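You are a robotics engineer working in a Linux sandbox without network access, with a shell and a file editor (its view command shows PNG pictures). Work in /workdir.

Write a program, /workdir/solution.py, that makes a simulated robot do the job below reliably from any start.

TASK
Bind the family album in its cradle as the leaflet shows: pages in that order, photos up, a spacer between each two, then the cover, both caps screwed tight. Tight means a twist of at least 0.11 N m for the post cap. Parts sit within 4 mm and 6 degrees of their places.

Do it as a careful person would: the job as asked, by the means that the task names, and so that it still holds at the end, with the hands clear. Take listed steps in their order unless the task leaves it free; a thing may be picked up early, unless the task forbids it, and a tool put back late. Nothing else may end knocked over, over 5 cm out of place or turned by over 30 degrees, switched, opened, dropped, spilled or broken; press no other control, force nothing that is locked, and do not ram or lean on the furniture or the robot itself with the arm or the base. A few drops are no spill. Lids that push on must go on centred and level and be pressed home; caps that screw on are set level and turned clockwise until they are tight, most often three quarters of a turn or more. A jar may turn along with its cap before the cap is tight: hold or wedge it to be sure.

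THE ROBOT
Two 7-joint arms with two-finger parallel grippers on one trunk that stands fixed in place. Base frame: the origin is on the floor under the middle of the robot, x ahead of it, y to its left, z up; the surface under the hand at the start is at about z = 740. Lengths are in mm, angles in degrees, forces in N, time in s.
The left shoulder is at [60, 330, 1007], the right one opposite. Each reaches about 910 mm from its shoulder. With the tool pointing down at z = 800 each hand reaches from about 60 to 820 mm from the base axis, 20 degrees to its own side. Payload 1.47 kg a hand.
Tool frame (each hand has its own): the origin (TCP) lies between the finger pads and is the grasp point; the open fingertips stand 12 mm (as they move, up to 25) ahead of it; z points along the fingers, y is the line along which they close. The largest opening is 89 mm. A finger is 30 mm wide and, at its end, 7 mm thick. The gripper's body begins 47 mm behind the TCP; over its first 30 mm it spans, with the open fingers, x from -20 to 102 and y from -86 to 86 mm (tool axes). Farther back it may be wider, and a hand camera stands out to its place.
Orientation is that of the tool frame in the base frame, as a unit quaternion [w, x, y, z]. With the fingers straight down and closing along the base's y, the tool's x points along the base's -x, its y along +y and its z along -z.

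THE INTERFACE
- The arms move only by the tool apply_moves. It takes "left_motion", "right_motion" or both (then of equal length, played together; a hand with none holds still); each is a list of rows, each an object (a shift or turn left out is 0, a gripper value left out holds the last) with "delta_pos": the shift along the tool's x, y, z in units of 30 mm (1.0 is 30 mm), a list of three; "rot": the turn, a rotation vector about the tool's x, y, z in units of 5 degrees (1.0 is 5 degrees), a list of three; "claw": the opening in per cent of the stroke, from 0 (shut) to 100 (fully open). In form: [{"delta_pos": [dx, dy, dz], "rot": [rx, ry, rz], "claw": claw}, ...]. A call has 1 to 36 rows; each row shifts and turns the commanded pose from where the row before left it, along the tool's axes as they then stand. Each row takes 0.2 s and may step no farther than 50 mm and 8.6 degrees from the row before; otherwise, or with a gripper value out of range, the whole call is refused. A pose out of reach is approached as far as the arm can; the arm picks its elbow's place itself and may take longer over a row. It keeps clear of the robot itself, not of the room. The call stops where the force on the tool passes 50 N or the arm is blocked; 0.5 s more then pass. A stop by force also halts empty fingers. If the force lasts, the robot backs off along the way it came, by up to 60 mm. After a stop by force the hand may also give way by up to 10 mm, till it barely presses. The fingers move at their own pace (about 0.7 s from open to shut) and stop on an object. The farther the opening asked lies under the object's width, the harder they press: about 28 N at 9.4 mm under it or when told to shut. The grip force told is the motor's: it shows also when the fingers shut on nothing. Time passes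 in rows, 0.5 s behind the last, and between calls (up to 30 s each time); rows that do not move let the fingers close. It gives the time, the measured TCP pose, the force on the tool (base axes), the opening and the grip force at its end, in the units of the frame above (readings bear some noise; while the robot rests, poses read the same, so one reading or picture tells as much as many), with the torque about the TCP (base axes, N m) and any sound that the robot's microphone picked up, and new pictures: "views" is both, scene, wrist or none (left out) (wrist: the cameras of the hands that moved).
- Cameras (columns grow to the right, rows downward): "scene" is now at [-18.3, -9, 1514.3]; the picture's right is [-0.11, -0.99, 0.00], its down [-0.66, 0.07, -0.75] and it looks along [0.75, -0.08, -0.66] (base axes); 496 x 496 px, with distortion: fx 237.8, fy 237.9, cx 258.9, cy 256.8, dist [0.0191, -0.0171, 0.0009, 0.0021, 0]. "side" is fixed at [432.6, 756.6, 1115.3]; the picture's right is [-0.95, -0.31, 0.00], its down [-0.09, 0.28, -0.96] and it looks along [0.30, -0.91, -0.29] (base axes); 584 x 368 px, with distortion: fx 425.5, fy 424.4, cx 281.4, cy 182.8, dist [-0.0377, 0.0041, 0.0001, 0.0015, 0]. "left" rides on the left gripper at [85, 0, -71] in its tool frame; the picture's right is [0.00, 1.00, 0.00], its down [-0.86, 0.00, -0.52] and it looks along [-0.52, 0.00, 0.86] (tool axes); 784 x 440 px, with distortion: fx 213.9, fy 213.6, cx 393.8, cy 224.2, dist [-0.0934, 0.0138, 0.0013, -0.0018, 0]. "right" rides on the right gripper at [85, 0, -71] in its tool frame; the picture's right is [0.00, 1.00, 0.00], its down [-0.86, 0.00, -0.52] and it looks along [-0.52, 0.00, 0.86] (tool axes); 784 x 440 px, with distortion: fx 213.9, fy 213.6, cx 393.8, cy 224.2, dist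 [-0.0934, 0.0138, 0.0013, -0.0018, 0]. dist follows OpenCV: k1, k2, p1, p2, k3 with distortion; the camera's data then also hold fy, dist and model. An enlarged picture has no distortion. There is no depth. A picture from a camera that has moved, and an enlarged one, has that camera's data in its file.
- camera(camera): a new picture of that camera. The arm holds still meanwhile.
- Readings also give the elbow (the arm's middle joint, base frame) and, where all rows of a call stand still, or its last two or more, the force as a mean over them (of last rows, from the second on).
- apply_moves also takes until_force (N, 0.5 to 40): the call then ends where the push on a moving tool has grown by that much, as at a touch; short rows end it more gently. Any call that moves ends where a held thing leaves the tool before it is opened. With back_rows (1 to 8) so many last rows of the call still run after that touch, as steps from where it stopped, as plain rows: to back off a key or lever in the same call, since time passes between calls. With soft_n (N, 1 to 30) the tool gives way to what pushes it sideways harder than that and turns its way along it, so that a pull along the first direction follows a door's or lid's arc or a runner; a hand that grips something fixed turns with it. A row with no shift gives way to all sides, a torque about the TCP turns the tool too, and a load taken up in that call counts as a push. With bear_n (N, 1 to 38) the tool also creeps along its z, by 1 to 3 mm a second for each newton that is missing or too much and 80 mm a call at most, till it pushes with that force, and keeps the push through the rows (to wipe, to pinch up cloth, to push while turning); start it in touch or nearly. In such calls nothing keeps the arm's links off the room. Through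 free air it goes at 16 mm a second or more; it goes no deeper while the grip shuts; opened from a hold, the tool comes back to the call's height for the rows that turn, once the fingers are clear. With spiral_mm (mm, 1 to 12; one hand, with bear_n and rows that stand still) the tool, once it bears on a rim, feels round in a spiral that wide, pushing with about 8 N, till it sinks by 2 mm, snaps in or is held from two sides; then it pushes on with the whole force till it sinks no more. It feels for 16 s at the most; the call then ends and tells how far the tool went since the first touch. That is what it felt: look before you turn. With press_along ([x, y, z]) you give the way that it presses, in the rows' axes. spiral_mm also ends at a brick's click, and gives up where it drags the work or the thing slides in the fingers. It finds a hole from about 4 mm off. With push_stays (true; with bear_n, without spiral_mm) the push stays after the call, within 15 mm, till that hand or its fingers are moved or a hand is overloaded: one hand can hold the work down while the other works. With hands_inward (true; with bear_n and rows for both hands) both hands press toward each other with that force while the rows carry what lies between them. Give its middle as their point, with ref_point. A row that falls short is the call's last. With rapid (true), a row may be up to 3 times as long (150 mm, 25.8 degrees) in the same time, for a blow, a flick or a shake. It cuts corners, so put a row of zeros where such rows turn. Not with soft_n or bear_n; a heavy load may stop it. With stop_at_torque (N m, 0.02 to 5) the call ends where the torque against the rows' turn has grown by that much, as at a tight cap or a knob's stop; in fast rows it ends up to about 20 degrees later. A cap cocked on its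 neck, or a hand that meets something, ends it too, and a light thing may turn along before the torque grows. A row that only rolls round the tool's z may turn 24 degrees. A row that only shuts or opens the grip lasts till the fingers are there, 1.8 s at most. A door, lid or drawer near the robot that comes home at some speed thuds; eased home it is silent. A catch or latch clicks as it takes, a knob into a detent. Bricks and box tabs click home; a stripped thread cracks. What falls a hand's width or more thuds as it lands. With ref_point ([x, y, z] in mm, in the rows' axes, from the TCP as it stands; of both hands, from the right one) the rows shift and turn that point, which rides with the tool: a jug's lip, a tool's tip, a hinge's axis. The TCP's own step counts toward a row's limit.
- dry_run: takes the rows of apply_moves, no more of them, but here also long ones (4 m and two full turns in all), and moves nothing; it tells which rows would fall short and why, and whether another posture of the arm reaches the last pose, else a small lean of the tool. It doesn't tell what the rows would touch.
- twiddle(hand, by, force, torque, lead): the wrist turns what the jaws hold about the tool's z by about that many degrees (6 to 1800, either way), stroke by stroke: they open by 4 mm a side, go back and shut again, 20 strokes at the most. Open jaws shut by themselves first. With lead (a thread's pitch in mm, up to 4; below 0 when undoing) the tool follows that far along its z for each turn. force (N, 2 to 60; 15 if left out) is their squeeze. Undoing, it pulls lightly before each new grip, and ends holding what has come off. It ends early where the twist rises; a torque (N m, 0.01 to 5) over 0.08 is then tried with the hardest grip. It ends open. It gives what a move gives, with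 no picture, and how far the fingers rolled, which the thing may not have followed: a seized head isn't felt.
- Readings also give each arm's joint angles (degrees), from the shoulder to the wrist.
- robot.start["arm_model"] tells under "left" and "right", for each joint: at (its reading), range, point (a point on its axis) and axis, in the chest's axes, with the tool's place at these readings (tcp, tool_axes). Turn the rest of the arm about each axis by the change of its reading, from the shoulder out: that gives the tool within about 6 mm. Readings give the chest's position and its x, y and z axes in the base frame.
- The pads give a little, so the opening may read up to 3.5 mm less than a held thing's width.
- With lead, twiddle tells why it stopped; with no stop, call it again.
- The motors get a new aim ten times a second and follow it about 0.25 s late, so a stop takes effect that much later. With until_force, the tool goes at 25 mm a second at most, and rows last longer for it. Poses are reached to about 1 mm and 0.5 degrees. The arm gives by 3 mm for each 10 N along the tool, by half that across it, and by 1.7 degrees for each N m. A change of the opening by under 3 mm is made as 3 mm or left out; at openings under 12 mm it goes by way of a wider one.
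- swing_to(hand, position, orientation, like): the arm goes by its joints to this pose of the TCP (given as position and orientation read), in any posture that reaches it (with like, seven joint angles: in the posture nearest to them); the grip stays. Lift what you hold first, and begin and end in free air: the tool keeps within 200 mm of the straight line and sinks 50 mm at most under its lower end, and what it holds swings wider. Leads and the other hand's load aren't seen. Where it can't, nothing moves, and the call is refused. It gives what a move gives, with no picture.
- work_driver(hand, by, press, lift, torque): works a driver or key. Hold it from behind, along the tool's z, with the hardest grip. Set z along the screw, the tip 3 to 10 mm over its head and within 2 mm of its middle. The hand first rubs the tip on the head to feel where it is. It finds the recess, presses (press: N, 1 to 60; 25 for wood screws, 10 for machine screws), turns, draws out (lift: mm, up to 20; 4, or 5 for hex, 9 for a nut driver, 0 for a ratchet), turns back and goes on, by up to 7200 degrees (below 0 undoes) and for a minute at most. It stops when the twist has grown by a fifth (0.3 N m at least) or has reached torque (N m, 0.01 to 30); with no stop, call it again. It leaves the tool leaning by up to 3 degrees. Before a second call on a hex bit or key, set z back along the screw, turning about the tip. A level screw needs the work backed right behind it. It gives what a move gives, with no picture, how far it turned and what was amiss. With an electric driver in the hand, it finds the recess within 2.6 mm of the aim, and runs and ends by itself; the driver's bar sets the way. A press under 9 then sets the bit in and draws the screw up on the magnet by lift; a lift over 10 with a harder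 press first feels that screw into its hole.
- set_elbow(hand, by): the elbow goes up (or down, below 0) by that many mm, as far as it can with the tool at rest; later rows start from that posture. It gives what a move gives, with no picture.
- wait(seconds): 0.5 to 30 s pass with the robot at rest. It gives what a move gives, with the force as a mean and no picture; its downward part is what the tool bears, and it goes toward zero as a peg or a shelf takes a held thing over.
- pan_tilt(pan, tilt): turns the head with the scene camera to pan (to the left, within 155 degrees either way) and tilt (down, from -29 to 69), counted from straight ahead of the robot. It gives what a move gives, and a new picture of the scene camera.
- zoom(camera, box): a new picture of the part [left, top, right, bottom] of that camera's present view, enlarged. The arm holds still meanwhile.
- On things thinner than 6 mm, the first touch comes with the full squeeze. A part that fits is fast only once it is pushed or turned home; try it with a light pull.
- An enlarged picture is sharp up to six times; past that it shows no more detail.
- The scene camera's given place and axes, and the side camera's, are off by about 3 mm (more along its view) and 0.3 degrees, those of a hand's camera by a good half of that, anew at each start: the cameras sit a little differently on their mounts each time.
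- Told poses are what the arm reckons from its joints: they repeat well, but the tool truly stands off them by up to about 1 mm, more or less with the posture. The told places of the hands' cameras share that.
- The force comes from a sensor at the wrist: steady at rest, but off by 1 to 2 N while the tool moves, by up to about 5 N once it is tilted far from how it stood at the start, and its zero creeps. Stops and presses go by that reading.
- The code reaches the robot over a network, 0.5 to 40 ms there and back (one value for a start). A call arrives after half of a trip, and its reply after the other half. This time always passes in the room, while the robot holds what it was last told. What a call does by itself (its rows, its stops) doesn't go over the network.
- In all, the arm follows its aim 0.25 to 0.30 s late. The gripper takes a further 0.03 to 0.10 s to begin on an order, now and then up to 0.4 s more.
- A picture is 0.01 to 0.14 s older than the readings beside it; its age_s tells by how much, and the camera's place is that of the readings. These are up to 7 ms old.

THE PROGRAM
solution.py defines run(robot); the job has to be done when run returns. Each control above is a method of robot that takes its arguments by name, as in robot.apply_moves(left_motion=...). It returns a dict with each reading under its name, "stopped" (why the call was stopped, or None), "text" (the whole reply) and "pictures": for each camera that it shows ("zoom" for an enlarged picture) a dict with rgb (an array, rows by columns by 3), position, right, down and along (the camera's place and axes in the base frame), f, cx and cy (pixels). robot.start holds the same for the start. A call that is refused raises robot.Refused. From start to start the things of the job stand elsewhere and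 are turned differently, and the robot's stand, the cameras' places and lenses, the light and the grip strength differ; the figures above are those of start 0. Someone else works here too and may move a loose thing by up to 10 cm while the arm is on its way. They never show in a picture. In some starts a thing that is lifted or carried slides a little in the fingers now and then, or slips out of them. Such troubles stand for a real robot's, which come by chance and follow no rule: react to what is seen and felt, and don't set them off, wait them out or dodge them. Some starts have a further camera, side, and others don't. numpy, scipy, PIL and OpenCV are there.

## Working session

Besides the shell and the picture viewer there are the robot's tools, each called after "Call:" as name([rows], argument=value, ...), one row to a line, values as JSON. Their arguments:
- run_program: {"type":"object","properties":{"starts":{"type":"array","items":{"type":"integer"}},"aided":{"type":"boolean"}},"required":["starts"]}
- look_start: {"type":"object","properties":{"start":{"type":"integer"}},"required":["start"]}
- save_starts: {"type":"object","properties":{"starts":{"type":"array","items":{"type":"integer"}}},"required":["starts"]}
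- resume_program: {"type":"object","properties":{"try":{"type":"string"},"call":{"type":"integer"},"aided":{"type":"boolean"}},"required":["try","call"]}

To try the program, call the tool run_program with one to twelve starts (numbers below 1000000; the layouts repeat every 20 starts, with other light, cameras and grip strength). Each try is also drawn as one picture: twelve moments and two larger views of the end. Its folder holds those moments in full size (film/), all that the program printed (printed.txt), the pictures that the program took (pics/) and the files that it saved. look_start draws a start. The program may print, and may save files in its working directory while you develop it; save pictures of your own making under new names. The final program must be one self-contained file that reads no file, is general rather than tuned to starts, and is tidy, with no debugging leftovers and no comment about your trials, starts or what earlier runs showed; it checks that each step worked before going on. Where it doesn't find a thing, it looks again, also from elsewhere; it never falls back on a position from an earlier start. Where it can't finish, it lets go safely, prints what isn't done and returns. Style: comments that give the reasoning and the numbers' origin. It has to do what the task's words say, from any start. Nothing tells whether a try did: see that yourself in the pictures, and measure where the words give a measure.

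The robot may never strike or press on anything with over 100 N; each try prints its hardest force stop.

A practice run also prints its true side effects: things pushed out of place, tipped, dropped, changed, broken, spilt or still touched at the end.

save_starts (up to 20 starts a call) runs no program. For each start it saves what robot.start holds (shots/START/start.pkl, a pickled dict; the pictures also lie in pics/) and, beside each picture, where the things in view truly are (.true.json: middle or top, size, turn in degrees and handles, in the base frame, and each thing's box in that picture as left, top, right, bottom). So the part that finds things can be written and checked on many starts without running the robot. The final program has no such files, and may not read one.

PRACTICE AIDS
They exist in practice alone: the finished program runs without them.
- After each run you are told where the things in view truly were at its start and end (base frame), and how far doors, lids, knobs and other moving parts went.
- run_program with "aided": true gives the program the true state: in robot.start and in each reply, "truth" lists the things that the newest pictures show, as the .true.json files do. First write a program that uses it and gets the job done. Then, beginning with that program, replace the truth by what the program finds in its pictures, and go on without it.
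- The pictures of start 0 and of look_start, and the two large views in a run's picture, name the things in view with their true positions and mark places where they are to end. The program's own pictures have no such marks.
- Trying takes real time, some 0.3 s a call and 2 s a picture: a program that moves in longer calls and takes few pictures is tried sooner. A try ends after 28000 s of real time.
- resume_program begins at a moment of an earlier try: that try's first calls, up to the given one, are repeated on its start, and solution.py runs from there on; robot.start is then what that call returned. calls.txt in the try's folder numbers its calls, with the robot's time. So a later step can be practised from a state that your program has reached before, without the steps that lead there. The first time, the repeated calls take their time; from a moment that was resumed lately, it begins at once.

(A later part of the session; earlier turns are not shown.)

```bash
cd /workdir; for s in 521 525 531 534; do echo == $s; ls runs/101_start$s | head -30; tail -n 45 runs/101_start$s/log.txt | cut -c1-220; done
```

```text
== 521
001_overviews.jpg
001_overviews.pkl
002_see_leaflet.jpg
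002_see_leaflet.pkl
003_overviews.jpg
003_overviews.pkl
004_overviews.jpg
004_overviews.pkl
005_calibrate.jpg
005_calibrate.pkl
006_calibrate.jpg
006_calibrate.pkl
007_calibrate.jpg
007_calibrate.pkl
008_calibrate.jpg
008_calibrate.pkl
009_calibrate.jpg
009_calibrate.pkl
010_calibrate.jpg
010_calibrate.pkl
011_overviews.jpg
011_overviews.pkl
012_see_rack.jpg
012_see_rack.pkl
013_reach_into_rack.jpg
013_reach_into_rack.pkl
014_pass_sheet.jpg
014_pass_sheet.pkl
015_see_posts.jpg
015_see_posts.pkl
468 t720 r _dropcall:1970<swing_once:221 p[581.1, -105.9, 1039.3] q[77, -10, -57, 131, -57, 9, 52] F[0.8, -0.1, 0.2] T[0.03, 0.09, 0.07] w88.7 g0 like[81, -11, -60, 131, -60, 10, 54]  
469 t721 r _dropcall:1970<views_round:1373 p[581.1, -105.6, 1039.4] q[77, -10, -57, 131, -56, 9, 52] F[0.8, 0.1, 0.3] T[0.01, 0.1, 0.05] w88.7 g0   
471 t724 r _dropcall:1970<swing_once:221 p[665.9, -214.8, 1039.2] q[1, 10, -2, 106, 58, 50, -92] F[0.3, -0.2, -0.1] T[0.05, 0.0, 0.08] w88.7 g0 like[0, 10, 0, 107, 57, 50, -92]  
472 t725 r _dropcall:1970<views_round:1373 p[665.9, -214.7, 1039.2] q[1, 10, -2, 106, 58, 50, -92] F[0.4, 0.0, 0.1] T[0.01, 0.03, 0.08] w88.7 g0   
474 t726 r _dropcall:1970<rise:307 p[665.6, -214.7, 1059.3] q[1, 9, -2, 105, 56, 52, -89] F[0.6, -0.2, 0.3] T[0.0, 0.06, 0.11] w88.7 g0   
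475 t728 r _dropcall:1970<swing_once:221 p[329.7, -480.8, 1099.5] q[-30, -32, 0, 125, 0, 88, -29] F[0.6, -0.5, -0.4] T[0.08, 0.07, -0.01] w88.7 g0 like[-29, -32, 0, 125, 0, 88, -29]  
   #109 see_stray: 4 0.22 p[793.89 -35.31 800.65] r[27.6 29.5 86.4] tilt 36.56
   #109 right_way_round: 0.23 0.65 0.72 0.89
   #109 see_stray: p[793.89 -35.31 800.65] r[-29.6  27.7 -86.9] [ 0.   -1.    0.02] [0.6  0.02 0.8 ]
476 t736 r _dropcall:1970<swing_once:221 p[645.4, -95.7, 1050.8] q[20, 36, 3, 53, -1, 91, -67] F[0.5, 0.0, 0.1] T[0.02, 0.06, -0.02] w88.7 g0 like[22, 36, 0, 53, 0, 91, -68]  
477 t737 r _dropcall:1970<slide:1485 p[697.8, -74.6, 979.9] q[21, 61, 2, 21, -2, 98, -68] F[0.3, -0.7, 0.0] T[0.12, 0.03, -0.01] w0.0 g23   
   #109 attempt: TROUBLE the cover the right hand did not get to [794. -35. 855.]: 163 mm and 0 degrees short
478 t739 r _dropcall:1970<unload:932 p[697.3, -74.4, 980.3] q[21, 62, 2, 19, -2, 99, -68] F[0.4, -0.2, 0.4] T[0.04, 0.06, -0.01] w8.2 g0   
479 t740 r _dropcall:1970<unload:933 p[695.8, -75.0, 986.8] q[21, 59, 2, 24, -2, 97, -68] F[0.2, -0.2, 0.3] T[0.04, 0.02, -0.01] w8.2 g0   
480 t741 r _dropcall:1970<rise:307 p[639.9, -97.2, 1059.8] q[21, 34, 1, 55, 0, 91, -68] F[0.0, -0.1, 0.7] T[0.03, 0.0, -0.01] w8.2 g0   
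481 t743 r _dropcall:1970<swing_once:221 p[329.4, -480.1, 1099.8] q[-30, -32, 1, 125, 0, 88, -29] F[0.7, -0.4, 0.4] T[0.08, 0.1, -0.01] w8.2 g0 like[-29, -32, 0, 125, 0, 88, -29]  
484 t748 r _dropcall:1970<swing_once:221 p[226.3, 126.8, 1039.5] q[85, 31, 2, 70, -34, 116, 136] F[0.7, -0.2, 0.3] T[0.06, 0.09, -0.06] w8.2 g0 like[87, 31, 0, 71, -33, 116, 135]  
485 t750 r _dropcall:1970<views_round:1373 p[226.3, 126.4, 1039.2] q[85, 31, 2, 70, -34, 116, 136] F[0.6, -0.1, 0.5] T[0.07, 0.09, -0.05] w88.7 g0   
487 t755 r _dropcall:1970<swing_once:221 p[269.0, -221.7, 1039.0] q[-28, -75, 2, 166, 50, 93, -94] F[0.6, 0.0, -0.1] T[0.02, 0.03, 0.1] w88.7 g0 like[-26, -75, 1, 166, 50, 92, -93]  
488 t756 r _dropcall:1970<views_round:1373 p[269.0, -221.8, 1039.3] q[-28, -75, 2, 166, 50, 93, -94] F[0.4, -0.2, -0.2] T[0.06, 0.01, 0.09] w88.7 g0   
490 t758 r _dropcall:1970<swing_once:221 p[407.8, -228.7, 1039.2] q[-8, -10, -3, 125, 41, 93, -126] F[0.2, -0.3, 0.0] T[0.03, -0.01, 0.03] w88.7 g0 like[-8, -11, -3, 125, 41, 93, -126]  
491 t759 r _dropcall:1970<views_round:1373 p[407.4, -228.9, 1039.1] q[-8, -11, -3, 125, 41, 93, -126] F[0.0, -0.3, -0.1] T[0.04, -0.03, 0.01] w88.7 g0   
493 t761 r _dropcall:1970<swing_once:221 p[517.9, -144.5, 1039.3] q[-2, 35, 13, 66, 27, 116, -131] F[-0.4, -0.6, -0.1] T[0.05, -0.07, -0.09] w88.7 g0 like[-2, 34, 12, 66, 28, 116, -132]  
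494 t762 r _dropcall:1970<views_round:1373 p[517.8, -144.9, 1039.4] q[-2, 35, 13, 66, 27, 116, -131] F[-0.5, -0.6, 0.1] T[0.04, -0.09, -0.09] w88.7 g0   
496 t762 r _dropcall:1970<rise:307 p[517.8, -145.6, 1059.3] q[-2, 35, 14, 62, 28, 119, -129] F[-0.2, -0.7, -0.2] T[0.06, -0.02, -0.06] w88.7 g0   
497 t765 r _dropcall:1970<swing_once:221 p[329.7, -480.8, 1099.8] q[-30, -32, 0, 125, 0, 88, -29] F[0.1, -0.2, 0.1] T[0.04, 0.01, -0.01] w88.7 g0 like[-29, -32, 0, 125, 0, 88, -29]  
   #114 see_stray: 5 0.17 p[773.26 -43.25 810.69] r[-45.3  55.5 -73.9] tilt 65.97
500 t776 r _dropcall:1970<swing_once:221 p[576.2, 2.5, 1039.0] q[44, 9, -1, 108, -58, 48, 91] F[0.7, 0.1, 0.7] T[0.03, 0.16, -0.02] w88.7 g0 like[47, 9, -4, 108, -57, 47, 91]  
501 t776 r _dropcall:1970<views_round:1373 p[576.2, 2.6, 1039.1] q[44, 9, -1, 108, -57, 48, 91] F[0.6, -0.1, 0.4] T[0.04, 0.1, 0.01] w88.7 g0   
503 t780 r _dropcall:1970<swing_once:221 p[593.1, -134.9, 1039.0] q[-27, -9, 50, 131, 57, 9, -54] F[0.8, 0.0, 0.4] T[0.0, 0.11, 0.08] w88.7 g0 like[-31, -10, 54, 131, 58, 10, -55]  
504 t781 r _dropcall:1970<views_round:1373 p[593.0, -134.8, 1039.0] q[-27, -9, 50, 131, 57, 9, -54] F[0.7, 0.1, 0.5] T[-0.02, 0.11, 0.06] w88.7 g0   
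506 t783 r _dropcall:1970<swing_once:221 p[694.3, -228.5, 1039.3] q[-4, 20, 0, 92, 54, 62, -96] F[0.8, -0.3, 0.0] T[0.05, 0.05, 0.13] w88.7 g0 like[-3, 20, -1, 92, 55, 62, -96]  
507 t783 r _dropcall:1970<views_round:1373 p[694.3, -229.0, 1039.1] q[-4, 20, 0, 93, 54, 61, -96] F[0.4, 0.1, 0.1] T[-0.01, 0.01, 0.08] w88.7 g0   
509 t784 r _dropcall:1970<rise:307 p[693.9, -229.9, 1059.3] q[-4, 19, 0, 91, 53, 63, -94] F[0.6, -0.1, -0.3] T[0.04, 0.02, 0.11] w88.7 g0   
510 t786 r _dropcall:1970<swing_once:221 p[329.4, -480.2, 1099.8] q[-31, -32, 1, 125, 1, 88, -30] F[0.0, 0.0, 0.1] T[0.01, 0.01, 0.0] w88.7 g0 like[-29, -32, 0, 125, 0, 88, -29]  
   #118 see_stray: 4 0.22 p[802.13 -35.91 787.65] r[ 107.  -106.2  -39.3] tilt 37.76
   #118 right_way_round: 0.65 0.21 0.63 0.84
   #118 see_stray: p[802.13 -35.91 787.65] r[31.9 27.1 86.9] [0.01 1.   0.05] [ 0.61 -0.05  0.79]
511 t794 r _dropcall:1970<swing_once:221 p[644.0, -99.7, 1049.5] q[20, 35, 2, 55, -1, 90, -68] F[0.0, -0.2, 0.3] T[0.05, -0.01, 0.0] w88.7 g0 like[21, 35, 1, 55, -1, 90, -68]  
512 t796 r _dropcall:1970<slide:1485 p[700.4, -76.2, 973.6] q[21, 60, 3, 24, -2, 96, -68] F[0.1, 0.2, 0.1] T[-0.02, 0.01, 0.0] w0.0 g22   
   #118 attempt: TROUBLE the cover the right hand did not get to [802. -36. 842.]: 171 mm and 0 degrees short
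513 t797 r _dropcall:1970<unload:932 p[700.4, -76.2, 973.6] q[21, 60, 3, 24, -2, 96, -68] F[0.1, 0.0, 0.2] T[0.01, 0.01, 0.0] w8.2 g0   
514 t798 r _dropcall:1970<unload:933 p[700.4, -76.3, 973.6] q[21, 60, 3, 24, -2, 96, -68] F[0.1, 0.0, 0.2] T[0.01, 0.01, -0.01] w8.2 g0   
515 t799 r _dropcall:1970<rise:307 p[635.4, -102.0, 1058.6] q[21, 32, 1, 58, -1, 90, -68] F[0.3, -0.3, -0.4] T[0.05, 0.03, -0.01] w8.2 g0   
516 t801 r _dropcall:1970<swing_once:221 p[329.1, -479.8, 1100.6] q[-30, -33, 0, 125, 0, 88, -29] F[0.3, -0.3, 0.3] T[0.06, 0.04, -0.01] w8.2 g0 like[-29, -32, 0, 125, 0, 88, -29]  
== 525
001_overviews.jpg
001_overviews.pkl
002_see_leaflet.jpg
002_see_leaflet.pkl
003_overviews.jpg
003_overviews.pkl
004_overviews.jpg
004_overviews.pkl
005_calibrate.jpg
005_calibrate.pkl
006_calibrate.jpg
006_calibrate.pkl
007_calibrate.jpg
007_calibrate.pkl
008_calibrate.jpg
008_calibrate.pkl
009_calibrate.jpg
009_calibrate.pkl
010_calibrate.jpg
010_calibrate.pkl
011_overviews.jpg
011_overviews.pkl
012_see_rack.jpg
012_see_rack.pkl
013_reach_into_rack.jpg
013_reach_into_rack.pkl
014_pass_sheet.jpg
014_pass_sheet.pkl
015_see_posts.jpg
015_see_posts.pkl
736 t1235 r _dropcall:1970<swing_once:221 p[495.2, -277.7, 1039.1] q[-12, -21, 0, 138, 56, 58, -100] F[-1.6, -1.0, 2.9] T[-0.18, -0.03, -0.09] w88.8 g0 like[-13, -21, 0, 138, 57, 58, -100]  
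737 t1236 r _dropcall:1970<views_round:1373 p[495.0, -277.6, 1039.1] q[-12, -21, 0, 138, 56, 58, -100] F[-1.7, -0.9, 2.9] T[-0.18, -0.04, -0.1] w88.8 g0   
739 t1238 r _dropcall:1970<swing_once:221 p[630.2, -306.6, 1038.7] q[-17, 31, 2, 73, 44, 98, -116] F[-1.4, 1.3, 2.6] T[-0.43, -0.22, -0.18] w88.8 g0 like[-16, 31, 0, 73, 44, 98, -116]  
740 t1239 r _dropcall:1970<views_round:1373 p[630.1, -306.4, 1038.6] q[-17, 31, 1, 73, 44, 98, -116] F[-1.3, 1.2, 2.7] T[-0.44, -0.2, -0.16] w88.8 g0   
742 t1240 r _dropcall:1970<rise:307 p[630.6, -306.7, 1059.7] q[-17, 31, 2, 70, 44, 100, -114] F[-1.4, 1.1, 2.4] T[-0.39, -0.23, -0.18] w88.8 g0   
743 t1242 r _dropcall:1970<swing_once:221 p[329.5, -480.5, 1100.0] q[-30, -33, 1, 125, 0, 88, -30] F[0.8, -0.2, 0.0] T[0.06, 0.1, 0.0] w88.8 g0 like[-29, -32, 0, 124, 0, 88, -29]  
   #176 see_stray: 5 0.21 p[ 603.28 -105.73  752.21] r[ -4.9   4.7 169.3] tilt 4.60
   #176 right_way_round: 0.09 0.65 0.59 0.51
   #176 see_stray: p[ 603.28 -105.73  752.21] r[ -4.9   4.7 169.3] [-0.98  0.18 -0.06] [-0.05  0.06  1.  ]
744 t1249 r _dropcall:1970<swing_once:221 p[603.5, -103.6, 1049.7] q[23, 23, -1, 72, 0, 84, -68] F[0.6, 0.1, 0.4] T[0.02, 0.09, 0.02] w88.8 g0 like[24, 23, -2, 73, 1, 84, -68]  
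745 t1252 r _dropcall:1970<slide:1485 p[604.0, -105.2, 827.1] q[22, 32, 1, 97, 0, 51, -68] F[0.9, -0.2, 2.9] T[0.08, 0.1, 0.01] w4.0 g0  stopped in row 7 (right hand): the force on the tool passed its limit at 50 N (the 
   #176 attempt: TROUBLE page 4 the right hand did not get to [ 603. -106.  806.]: stopped in row 7 (right hand): the force on the tool passed its limit at 50 N (the readings are from after the stop); the commanded pose 
746 t1252 r _dropcall:1970<unload:932 p[604.0, -105.3, 827.2] q[22, 32, 1, 97, 0, 51, -68] F[0.2, -0.7, 4.1] T[0.08, 0.12, 0.01] w11.5 g0   
747 t1254 r _dropcall:1970<unload:933 p[603.7, -105.5, 895.4] q[22, 26, 1, 93, 0, 60, -67] F[0.8, -0.1, 0.2] T[0.04, 0.11, 0.0] w12.0 g0   
748 t1255 r _dropcall:1970<rise:307 p[604.2, -105.1, 1058.2] q[21, 24, 2, 70, -1, 86, -67] F[0.8, -0.2, -0.2] T[0.04, 0.1, 0.0] w12.0 g0   
749 t1258 r _dropcall:1970<swing_once:221 p[330.7, -479.3, 1100.0] q[-30, -32, 1, 125, 0, 88, -29] F[0.8, -0.4, 0.3] T[0.08, 0.11, 0.01] w12.0 g0 like[-29, -32, 0, 124, 0, 88, -29]  
752 t1264 r _dropcall:1970<swing_once:221 p[276.7, 5.5, 1039.4] q[85, 6, -6, 105, -35, 103, 134] F[0.6, -2.9, 0.6] T[0.4, 0.05, 0.18] w12.0 g0 like[86, 6, -8, 105, -35, 103, 134]  
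753 t1265 r _dropcall:1970<views_round:1373 p[276.7, 5.5, 1039.4] q[85, 6, -6, 105, -35, 103, 134] F[0.7, -2.9, 0.7] T[0.41, 0.06, 0.19] w88.8 g0   
755 t1271 r _dropcall:1970<swing_once:221 p[319.4, -341.5, 1038.9] q[-42, -42, -2, 150, 44, 93, -117] F[-1.6, -0.2, 2.7] T[-0.27, -0.08, -0.16] w88.8 g0 like[-46, -43, 0, 150, 44, 94, -118]  
756 t1272 r _dropcall:1970<views_round:1373 p[319.5, -341.5, 1039.0] q[-42, -42, -2, 150, 44, 93, -116] F[-1.6, -0.2, 2.7] T[-0.26, -0.08, -0.15] w88.8 g0   
758 t1274 r _dropcall:1970<swing_once:221 p[457.3, -349.0, 1039.4] q[-28, 6, 3, 105, 35, 103, -134] F[-1.3, 1.6, 2.9] T[-0.47, -0.26, -0.14] w88.8 g0 like[-31, 6, 6, 105, 35, 103, -134]  
759 t1274 r _dropcall:1970<views_round:1373 p[457.2, -349.1, 1039.1] q[-28, 6, 3, 106, 35, 103, -134] F[-1.2, 1.5, 2.7] T[-0.45, -0.25, -0.13] w88.8 g0   
761 t1275 r _dropcall:1970<rise:307 p[457.3, -349.3, 1059.7] q[-28, 5, 3, 103, 35, 106, -132] F[-1.1, 1.3, 2.5] T[-0.41, -0.23, -0.13] w88.8 g0   
762 t1278 r _dropcall:1970<swing_once:221 p[329.9, -480.4, 1100.2] q[-30, -32, 0, 124, 0, 88, -29] F[0.7, -0.2, 0.4] T[0.05, 0.09, 0.0] w88.8 g0 like[-29, -32, 0, 124, 0, 88, -29]  
   #180 see_stray: 4 0.23 p[ 602.37 -106.14  754.78] r[ 15.5 174.3   1.2] tilt 5.02
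765 t1287 r _dropcall:1970<swing_once:221 p[480.7, 55.0, 1039.2] q[59, 31, 2, 73, -45, 99, 116] F[0.8, -2.9, 0.7] T[0.42, 0.08, 0.18] w88.8 g0 like[61, 31, 0, 73, -44, 98, 116]  
766 t1288 r _dropcall:1970<views_round:1373 p[480.7, 54.8, 1039.2] q[59, 31, 2, 73, -45, 99, 116] F[0.7, -2.9, 0.8] T[0.42, 0.07, 0.19] w88.8 g0   
768 t1290 r _dropcall:1970<swing_once:221 p[405.6, -61.5, 1039.6] q[54, -22, 2, 139, -56, 57, 99] F[-0.3, -3.5, 1.5] T[0.42, 0.09, 0.46] w88.8 g0 like[58, -21, -1, 138, -57, 58, 100]  
769 t1290 r _dropcall:1970<views_round:1373 p[405.8, -61.1, 1039.7] q[54, -22, 2, 139, -56, 57, 99] F[-0.2, -3.5, 1.7] T[0.42, 0.11, 0.47] w88.8 g0   
771 t1294 r _dropcall:1970<swing_once:221 p[422.6, -198.6, 1039.7] q[21, -49, 0, 167, 19, 15, -23] F[-1.2, -2.5, 2.6] T[0.12, 0.11, 0.23] w88.8 g0 like[21, -49, 0, 167, 19, 15, -23]  
772 t1294 r _dropcall:1970<views_round:1373 p[422.7, -198.4, 1039.7] q[21, -49, 0, 167, 19, 15, -23] F[-1.0, -2.4, 2.5] T[0.12, 0.11, 0.23] w88.8 g0   
774 t1297 r _dropcall:1970<swing_once:221 p[523.6, -292.0, 1039.2] q[-17, -10, 1, 127, 54, 68, -107] F[-1.7, -0.5, 2.6] T[-0.23, -0.1, -0.16] w88.8 g0 like[-17, -10, 1, 127, 54, 68, -107]  
775 t1298 r _dropcall:1970<views_round:1373 p[523.7, -292.1, 1039.4] q[-17, -10, 1, 127, 54, 68, -107] F[-1.8, -0.4, 2.6] T[-0.24, -0.11, -0.17] w88.8 g0   
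777 t1298 r _dropcall:1970<rise:307 p[523.2, -293.0, 1059.4] q[-17, -11, 1, 125, 53, 70, -104] F[-1.7, -0.4, 3.0] T[-0.27, -0.08, -0.16] w88.8 g0   
778 t1301 r _dropcall:1970<swing_once:221 p[330.2, -481.1, 1100.3] q[-30, -32, 0, 124, 0, 88, -30] F[0.6, -0.1, 0.5] T[0.04, 0.09, 0.01] w88.8 g0 like[-29, -32, 0, 124, 0, 88, -29]  
   #185 see_stray: 5 0.23 p[ 602.64 -105.32  751.57] r[177.8 -15.9   3.4] tilt 2.62
   #185 right_way_round: 0.65 0.08 0.46 0.60
   #185 see_stray: p[ 602.64 -105.32  751.57] r[ -3.3   2.2 169.8] [-0.98  0.18 -0.04] [-0.04  0.03  1.  ]
779 t1308 r _dropcall:1970<swing_once:221 p[602.2, -104.3, 1049.5] q[24, 23, -2, 73, 1, 84, -68] F[0.5, -0.6, 0.4] T[0.1, 0.07, 0.01] w88.8 g0 like[24, 23, -2, 73, 1, 84, -68]  
780 t1310 r _dropcall:1970<slide:1485 p[603.8, -105.6, 826.9] q[23, 32, -1, 97, 1, 52, -68] F[-0.8, -0.1, 4.8] T[0.12, 0.1, 0.02] w6.0 g0  stopped in row 7 (right hand): the force on the tool passed its limit at 50 N (th
   #185 attempt: TROUBLE page 4 the right hand did not get to [ 603. -105.  806.]: stopped in row 7 (right hand): the force on the tool passed its limit at 50 N (the readings are from after the stop); the commanded pose 
781 t1311 r _dropcall:1970<unload:932 p[603.4, -105.7, 827.0] q[23, 32, -1, 97, 1, 52, -68] F[-0.2, -0.6, 3.9] T[0.06, 0.12, 0.02] w13.5 g0   
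782 t1313 r _dropcall:1970<unload:933 p[604.1, -106.1, 896.5] q[23, 27, 0, 93, 0, 61, -68] F[0.7, 0.0, 0.4] T[0.02, 0.09, 0.0] w14.0 g0   
783 t1314 r _dropcall:1970<rise:307 p[603.8, -105.3, 1059.0] q[22, 24, 1, 70, 0, 86, -68] F[0.4, -0.3, 0.6] T[0.07, 0.06, 0.0] w14.0 g0   
784 t1317 r _dropcall:1970<swing_once:221 p[330.5, -479.3, 1100.5] q[-30, -32, 0, 124, 0, 88, -30] F[0.6, -0.2, 0.4] T[0.06, 0.09, 0.0] w14.0 g0 like[-29, -32, 0, 124, 0, 88, -29]  
== 531
001_overviews.jpg
001_overviews.pkl
002_see_leaflet.jpg
002_see_leaflet.pkl
003_overviews.jpg
003_overviews.pkl
004_overviews.jpg
004_overviews.pkl
005_calibrate.jpg
005_calibrate.pkl
006_calibrate.jpg
006_calibrate.pkl
007_calibrate.jpg
007_calibrate.pkl
008_calibrate.jpg
008_calibrate.pkl
009_calibrate.jpg
009_calibrate.pkl
010_calibrate.jpg
010_calibrate.pkl
011_overviews.jpg
011_overviews.pkl
012_see_rack.jpg
012_see_rack.pkl
013_reach_into_rack.jpg
013_reach_into_rack.pkl
014_pass_sheet.jpg
014_pass_sheet.pkl
015_see_posts.jpg
015_see_posts.pkl
562 t894 l _dropcall:1970<rise:307 p[526.0, 100.4, 1118.6] q[30, -22, 2, 143, -148, 36, -107] F[-1.1, -1.3, 0.0] T[0.0, 0.08, 0.22] w2.1 g24   
563 t896 l _dropcall:1970<swing_once:221 p[429.1, 561.0, 1119.4] q[-20, -37, 1, 164, -143, 56, -29] F[-0.1, 0.3, -0.1] T[-0.01, 0.02, 0.01] w2.1 g25 like[-19, -37, 1, 163, -142, 56, -30]  
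564 t897 r _dropcall:1970<rise:307 p[330.1, -479.8, 1100.2] q[-30, -32, 0, 124, 0, 88, -29] F[-0.6, -0.5, -1.0] T[0.07, -0.09, -0.01] w88.8 g0   
565 t901 r _dropcall:1970<view_album:1068 p[554.7, 140.2, 982.8] q[8, 27, 41, 98, -31, 33, 20] F[0.6, -1.2, -1.5] T[0.27, -0.03, 0.01] w88.8 g0   
   #117 locate: see_album 0.42 0.75 p[566.76 130.13 803.  ] r[  0.   0. -90.] moved p[ 12.05 -12.99   0.  ] r[0.  0.  0.9]
567 t902 r _dropcall:1970<rise:307 p[553.3, 140.1, 1060.3] q[7, 24, 44, 90, -25, 43, 15] F[-0.1, -0.6, -1.8] T[0.22, -0.09, -0.02] w88.8 g0   
568 t905 r _dropcall:1970<swing_once:221 p[331.1, -479.3, 1099.9] q[-30, -32, 1, 125, 0, 88, -29] F[-0.6, -0.5, -0.7] T[0.07, -0.09, -0.01] w88.8 g0 like[-29, -32, 0, 125, 0, 88, -29]  
569 t908 l _dropcall:1970<swing_once:221 p[466.5, -40.4, 1079.6] q[46, 5, 19, 135, -118, 85, -37] F[-1.0, -0.9, 0.0] T[-0.02, 0.12, 0.14] w2.1 g24 like[55, 5, 10, 134, -117, 84, -37]  
570 t911 l _dropcall:1970<lay_sheet:1299 p[513.5, 49.1, 1010.1] q[34, -4, 9, 148, -144, 61, -101] F[-1.0, -1.2, 0.0] T[-0.01, 0.07, 0.2] w2.1 g24   
571 t912 l _dropcall:1970<lay_sheet:1300 p[513.0, 48.9, 859.6] q[36, 25, 10, 146, -148, 86, -90] F[-0.9, -1.3, 0.3] T[0.01, 0.13, 0.22] w2.1 g24   
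572 t918 r _dropcall:1970<lay_sheet:1302 p[542.1, 176.3, 920.1] q[16, 35, 36, 96, -39, 27, 25] F[0.0, -0.9, -1.5] T[0.23, -0.05, 0.0] w88.8 g0   
   #118 find_posts: 0.29 0.61 p[580.93 220.02 815.21] r[ 0.   0.  -0.7]
574 t920 l _dropcall:1970<thread:1283 p[525.8, 99.9, 850.8] q[32, 25, 4, 150, -156, 88, -85] F[-0.7, -1.4, -0.1] T[0.0, 0.07, 0.23] w2.1 g24   
   #119 locate: see_holes 0.59 0.96 p[580.93 219.97 832.5 ] r[-9.1  0.1 -0.8] moved p[-0.3  -0.06 -0.23] r[ 0. -0.  0.]
   #119 see_holes: 1.00 p[-0.32 -0.08  0.01] r[ 0.  0. -0.]
576 t920 l _dropcall:1970<line_up:1270 p[527.0, 99.4, 844.5] q[32, 26, 4, 149, -157, 88, -85] F[-3.0, 0.9, 11.1] T[0.19, 0.66, 0.13] w2.1 g24   
   #120 locate: see_holes 0.60 0.96 p[582.02 219.6  825.91] r[-9.1  0.5 -0.8] moved p[-0.01  0.17 -0.17] r[-0.  -0.   0.1]
   #120 see_holes: 1.00 p[-0.02  0.22 -0.1 ] r[-0.   0.   0.1]
   #120 line_up: 1.09
578 t922 l _dropcall:1970<line_up:1270 p[526.9, 99.3, 844.6] q[32, 26, 4, 149, -157, 88, -85] F[-2.7, 0.8, 11.8] T[0.2, 0.67, 0.14] w2.1 g24   
   #121 locate: see_holes 0.58 0.96 p[581.96 219.68 826.03] r[-9.1  0.5 -0.8] moved p[ 0.05  0.12 -0.01] r[-0. -0.  0.]
   #121 see_holes: 1.00 p[0.03 0.16 0.12] r[-0. -0.  0.]
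   #121 line_up: 1.02
580 t922 l _dropcall:1970<line_up:1270 p[526.9, 99.3, 844.6] q[33, 26, 4, 149, -157, 88, -85] F[-2.4, 1.3, 12.6] T[0.23, 0.71, 0.1] w2.1 g24   
   #122 locate: see_holes 0.58 0.96 p[581.96 219.63 826.14] r[-9.1  0.5 -0.8] moved p[ 0.01 -0.1  -0.04] r[ 0. -0.  0.]
   #122 see_holes: 1.00 p[-0.01 -0.06  0.08] r[ 0. -0. -0.]
   #122 line_up: 1.01
582 t924 l _dropcall:1970<line_up:1270 p[526.8, 99.3, 844.6] q[33, 26, 4, 149, -157, 88, -85] F[-2.1, 1.2, 12.8] T[0.22, 0.7, 0.1] w2.1 g24   
   #123 locate: see_holes 0.58 0.96 p[581.99 219.59 826.13] r[-9.1  0.5 -0.8] moved p[ 0.16 -0.08 -0.13] r[-0.  0. -0.]
   #123 see_holes: 1.00 p[ 0.14 -0.06  0.05] r[-0.   0.  -0.1]
   #123 line_up: 1.05
584 t925 l _dropcall:1970<thread:1287 p[528.2, 98.9, 843.3] q[32, 25, 4, 149, -157, 85, -85] F[-9.0, 6.3, 39.7] T[0.68, 2.16, 0.02] w2.1 g24   
585 t926 l _dropcall:1970<arrive:272 p[528.6, 99.0, 843.4] q[33, 25, 4, 149, -157, 85, -85] F[-5.7, 2.0, 14.6] T[0.19, 0.88, -0.02] w2.1 g24  stopped in row 2 (left hand): the force on the tool passed its limit at 58 N (
   #123 attempt: TROUBLE page 4 the left hand did not get to [526.  99. 826.]: stopped in row 2 (left hand): the force on the tool passed its limit at 58 N (the readings are from after the stop); the commanded pose is no
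586 t927 r _dropcall:1970<unload:932 p[542.3, 176.7, 920.5] q[16, 35, 36, 96, -39, 28, 25] F[0.3, -0.7, -1.8] T[0.23, -0.03, 0.0] w88.8 g0   
587 t928 r _dropcall:1970<unload:933 p[516.6, 150.4, 979.8] q[8, 24, 43, 103, -30, 30, 20] F[0.1, -0.6, -1.7] T[0.2, -0.07, -0.03] w88.8 g0   
588 t929 r _dropcall:1970<rise:307 p[516.8, 150.2, 1059.6] q[6, 20, 47, 95, -23, 41, 14] F[0.2, -1.0, -1.7] T[0.27, -0.05, 0.01] w88.8 g0   
589 t931 r _dropcall:1970<swing_once:221 p[330.1, -480.3, 1099.8] q[-30, -32, 0, 125, 0, 88, -29] F[-0.4, -0.6, -0.7] T[0.1, -0.06, -0.02] w88.8 g0 like[-29, -32, 0, 125, 0, 88, -29]  
590 t933 l _dropcall:1970<rise:307 p[528.0, 99.1, 1008.7] q[31, -8, 3, 151, -154, 55, -96] F[-0.8, -1.5, 0.3] T[0.01, 0.12, 0.26] w2.1 g24   
591 t934 l _dropcall:1970<put_back:293 p[508.6, 89.6, 1008.9] q[33, -9, 6, 153, -149, 60, -98] F[-0.7, -1.4, 0.4] T[0.01, 0.13, 0.23] w2.1 g24   
592 t941 l _dropcall:1970<put_back:294 p[510.1, 89.4, 834.4] q[35, 29, 6, 149, -151, 92, -85] F[-0.5, -1.0, 1.3] T[0.03, -0.03, 0.16] w2.1 g24   
593 t942 l _dropcall:1970<unload:932 p[509.8, 89.4, 833.9] q[35, 29, 6, 149, -151, 92, -85] F[-1.0, -1.2, 0.5] T[0.01, 0.08, 0.2] w10.1 g0   
594 t944 l _dropcall:1970<unload:933 p[440.7, 103.4, 831.8] q[39, 27, 12, 159, -142, 100, -82] F[-1.0, -1.4, 0.6] T[0.02, 0.1, 0.24] w10.1 g0   
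595 t946 l _dropcall:1970<rise:307 p[440.0, 103.6, 1059.2] q[35, -32, 9, 162, -138, 49, -108] F[-1.0, -1.3, 0.7] T[0.02, 0.1, 0.22] w10.1 g0   
596 t949 l _dropcall:1970<swing_once:221 p[330.1, 480.2, 1100.4] q[-30, -32, 1, 124, 0, 88, -29] F[-0.7, -0.1, -0.7] T[0.02, -0.11, -0.02] w10.1 g0 like[-29, -32, 0, 125, 0, 88, -29]  
== 534
001_overviews.jpg
001_overviews.pkl
002_see_leaflet.jpg
002_see_leaflet.pkl
003_overviews.jpg
003_overviews.pkl
004_overviews.jpg
004_overviews.pkl
005_calibrate.jpg
005_calibrate.pkl
006_calibrate.jpg
006_calibrate.pkl
007_calibrate.jpg
007_calibrate.pkl
008_calibrate.jpg
008_calibrate.pkl
009_calibrate.jpg
009_calibrate.pkl
010_calibrate.jpg
010_calibrate.pkl
011_overviews.jpg
011_overviews.pkl
012_see_rack.jpg
012_see_rack.pkl
013_reach_into_rack.jpg
013_reach_into_rack.pkl
014_pass_sheet.jpg
014_pass_sheet.pkl
015_see_posts.jpg
015_see_posts.pkl
   #98 right_way_round: 0.65 0.46 0.42 0.87
   #98 see_stray: p[410.36  27.53 745.56] r[  1.    0.9 175.5] [-1.    0.08  0.01] [0.01 0.01 1.  ]
384 t611 r _dropcall:1970<rise:307 p[330.4, -480.0, 1099.5] q[-30, -32, 0, 125, 0, 88, -30] F[-0.8, 0.0, -0.5] T[0.0, -0.12, 0.01] w88.8 g0   
385 t615 r _dropcall:1970<view_album:1068 p[582.5, 65.7, 973.6] q[3, 21, 37, 106, -25, 28, 17] F[-1.0, -0.3, -0.5] T[0.05, -0.16, -0.04] w88.8 g0   
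   #99 locate: see_album 0.22 0.77 p[617.89  70.46 793.  ] r[  0.    0.  -89.6] moved p[-4.75  6.95  0.  ] r[ 0.   0.  -0.5]
387 t617 r _dropcall:1970<rise:307 p[582.5, 66.5, 1059.7] q[1, 16, 41, 97, -17, 40, 11] F[-1.1, -0.2, -0.4] T[0.03, -0.18, -0.05] w88.8 g0   
388 t619 r _dropcall:1970<swing_once:221 p[329.3, -480.3, 1099.4] q[-28, -33, -1, 125, 0, 87, -29] F[-1.1, -0.1, -0.7] T[0.02, -0.15, 0.0] w88.8 g0 like[-29, -32, 0, 125, 0, 88, -29]  
   #100 locate: see_album 0.48 0.85 p[814.6   34.77 793.  ] r[  -0.    -0.  -102.7] moved p[-22.77 194.6    0.  ] r[  0.    0.  -12.7]
   #101 locate: see_album 0.49 0.90 p[813.69  34.93 793.  ] r[  -0.    -0.  -102.5] moved p[-22.93 193.69   0.  ] r[  0.    0.  -12.5]
393 t626 r _dropcall:1970<swing_once:221 p[399.7, -150.1, 1139.6] q[40, -49, 2, 149, -48, 45, 66] F[-0.9, -0.2, -0.7] T[0.01, -0.17, -0.01] w88.8 g0 like[42, -49, 0, 149, -50, 46, 67]  
   #102 locate: see_album 0.35 0.65 p[875.14 230.66 793.  ] r[  -0.    -0.  -102.4] moved p[-218.66  255.14    0.  ] r[  0.    0.  -12.4]
395 t628 r _dropcall:1970<rise:307 p[399.7, -150.0, 1139.7] q[40, -49, 2, 149, -48, 45, 66] F[-1.1, -0.2, -0.6] T[0.01, -0.18, -0.02] w88.8 g0   
396 t630 r _dropcall:1970<swing_once:221 p[330.0, -480.1, 1100.0] q[-30, -32, 0, 125, 0, 88, -29] F[-1.0, -0.3, -0.7] T[0.05, -0.15, 0.01] w88.8 g0 like[-29, -32, 0, 125, 0, 88, -29]  
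397 t633 l _dropcall:1970<swing_once:221 p[400.0, 149.7, 1140.2] q[40, -49, 2, 149, -48, 45, 66] F[0.6, 0.5, -1.5] T[-0.08, -0.19, -0.1] w88.8 g0 like[42, -49, 0, 149, -50, 46, 67]  
   #103 locate: see_album 0.41 0.83 p[851.  139.4 793. ] r[  -0.    -0.  -102.7] moved p[-127.4  231.     0. ] r[  0.    0.  -12.7]
399 t635 l _dropcall:1970<rise:307 p[400.2, 150.2, 1140.1] q[40, -49, 2, 149, -48, 45, 66] F[0.5, 0.2, -1.5] T[-0.05, -0.19, -0.06] w88.8 g0   
400 t637 l _dropcall:1970<swing_once:221 p[330.0, 480.5, 1100.3] q[-30, -32, 0, 124, 0, 88, -30] F[-0.2, 0.1, 0.2] T[0.01, -0.04, 0.02] w88.8 g0 like[-29, -32, 0, 125, 0, 88, -29]  
   #103 attempt: TROUBLE page 2 the album cannot be seen
403 t642 l _dropcall:1970<swing_once:221 p[288.8, -134.4, 1039.4] q[81, 34, 0, 66, -36, 114, 129] F[1.6, 0.0, -0.6] T[0.03, 0.06, 0.18] w88.8 g0 like[81, 34, 0, 66, -36, 114, 129]  
404 t643 l _dropcall:1970<views_round:1373 p[289.1, -134.1, 1039.5] q[81, 34, 0, 66, -36, 114, 129] F[1.5, 0.1, -0.7] T[0.03, 0.04, 0.16] w88.8 g0   
406 t648 l _dropcall:1970<swing_once:221 p[331.7, 212.9, 1039.1] q[-10, -58, 0, 161, 51, 71, -92] F[-1.3, 0.8, -0.2] T[-0.14, -0.13, 0.05] w88.8 g0 like[-12, -58, 1, 161, 52, 73, -93]  
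407 t649 l _dropcall:1970<views_round:1373 p[331.6, 214.1, 1039.1] q[-10, -58, 0, 161, 51, 71, -92] F[-1.4, 0.9, -0.1] T[-0.14, -0.15, 0.07] w88.8 g0   
409 t651 l _dropcall:1970<swing_once:221 p[469.7, 220.6, 1039.5] q[-45, 1, 36, 113, 43, 92, -124] F[-1.7, 1.6, 0.9] T[-0.1, -0.15, 0.24] w88.8 g0 like[-51, 1, 43, 113, 43, 92, -124]  
410 t652 l _dropcall:1970<views_round:1373 p[469.5, 220.8, 1039.4] q[-45, 0, 36, 113, 43, 92, -124] F[-1.5, 1.6, 0.9] T[-0.09, -0.14, 0.23] w88.8 g0   
412 t653 l _dropcall:1970<rise:307 p[469.1, 220.7, 1060.5] q[-45, -1, 36, 111, 43, 94, -122] F[-1.6, 1.3, 0.9] T[-0.06, -0.16, 0.22] w88.8 g0   
413 t655 l _dropcall:1970<swing_once:221 p[329.8, 480.2, 1100.5] q[-30, -32, 0, 125, 0, 88, -30] F[-0.2, 0.0, -0.1] T[0.01, -0.02, 0.02] w88.8 g0 like[-29, -32, 0, 125, 0, 88, -29]  
   #107 see_stray: 4 0.34 p[410.46  27.19 745.33] r[-179.5    6.5    0.4] tilt 0.43
   #107 right_way_round: 0.65 0.42 0.42 0.87
   #107 see_stray: p[410.46  27.19 745.33] r[  0.4  -0.5 175.8] [-1.    0.07  0.  ] [ 0.   -0.01  1.  ]
414 t661 r _dropcall:1970<rise:307 p[330.0, -479.9, 1099.7] q[-30, -32, 0, 125, 0, 88, -29] F[-1.1, -0.6, -0.9] T[0.09, -0.16, 0.0] w88.8 g0   
415 t665 r _dropcall:1970<view_album:1068 p[581.7, 67.2, 983.2] q[3, 20, 38, 105, -24, 29, 16] F[-0.6, 0.0, -0.6] T[0.01, -0.13, -0.04] w88.8 g0   
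   #108 locate: see_album 0.22 0.90 p[609.32  70.57 793.  ] r[ -0.   -0.  -90.1] moved p[-5.01 -1.61  0.  ] r[ 0.  0. -1.]
417 t666 r _dropcall:1970<rise:307 p[581.7, 66.7, 1058.8] q[-1, 17, 43, 98, -19, 40, 12] F[-0.9, 0.0, -1.4] T[0.04, -0.2, -0.06] w88.8 g0   
418 t668 r _dropcall:1970<swing_once:221 p[329.9, -480.7, 1099.5] q[-30, -32, 0, 125, 0, 88, -30] F[-0.6, -0.5, -0.4] T[0.07, -0.07, -0.01] w88.8 g0 like[-29, -32, 0, 125, 0, 88, -29]  
   #109 locate: see_album 0.48 0.88 p[815.39  34.09 793.  ] r[  -0.    -0.  -102.5] moved p[-22.09 195.39   0.  ] r[  0.    0.  -12.5]
   #110 locate: see_album 0.49 0.90 p[814.09  34.82 793.  ] r[  -0.    -0.  -102.8] moved p[-22.82 194.09   0.  ] r[  0.    0.  -12.8]
423 t674 r _dropcall:1970<swing_once:221 p[400.1, -149.9, 1140.1] q[40, -49, 2, 149, -48, 45, 66] F[-0.4, -0.3, -0.6] T[0.02, -0.13, -0.01] w88.8 g0 like[42, -49, 0, 149, -50, 46, 67]  
   #111 locate: see_album 0.37 0.73 p[836.22  56.12 793.  ] r[  -0.    -0.  -102.6] moved p[-44.12 216.22   0.  ] r[  0.    0.  -12.6]
425 t676 r _dropcall:1970<rise:307 p[400.4, -150.4, 1140.1] q[40, -49, 2, 149, -48, 45, 66] F[-0.5, -0.3, -0.6] T[0.03, -0.12, -0.01] w88.8 g0   
426 t679 r _dropcall:1970<swing_once:221 p[330.5, -480.2, 1100.0] q[-30, -32, 0, 124, 0, 88, -30] F[-0.5, -0.5, -1.1] T[0.07, -0.08, 0.0] w88.8 g0 like[-29, -32, 0, 125, 0, 88, -29]  
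427 t682 l _dropcall:1970<swing_once:221 p[399.8, 148.9, 1140.1] q[40, -49, 2, 149, -48, 45, 66] F[0.3, 0.3, -1.5] T[-0.07, -0.2, -0.09] w88.8 g0 like[42, -49, 0, 149, -50, 46, 67]  
   #112 locate: see_album 0.40 0.85 p[831.43  51.   793.  ] r[  -0.    -0.  -102.8] moved p[-39.   211.43   0.  ] r[  0.    0.  -12.8]
429 t683 l _dropcall:1970<rise:307 p[400.1, 149.4, 1140.3] q[40, -49, 2, 149, -48, 45, 66] F[0.5, 0.3, -1.4] T[-0.08, -0.18, -0.08] w88.8 g0   
430 t686 l _dropcall:1970<swing_once:221 p[329.9, 479.8, 1100.1] q[-30, -32, 0, 125, 0, 88, -29] F[-0.1, -0.1, 0.0] T[0.03, -0.01, 0.02] w88.8 g0 like[-29, -32, 0, 125, 0, 88, -29]  
   #112 attempt: TROUBLE page 2 the album cannot be seen
```

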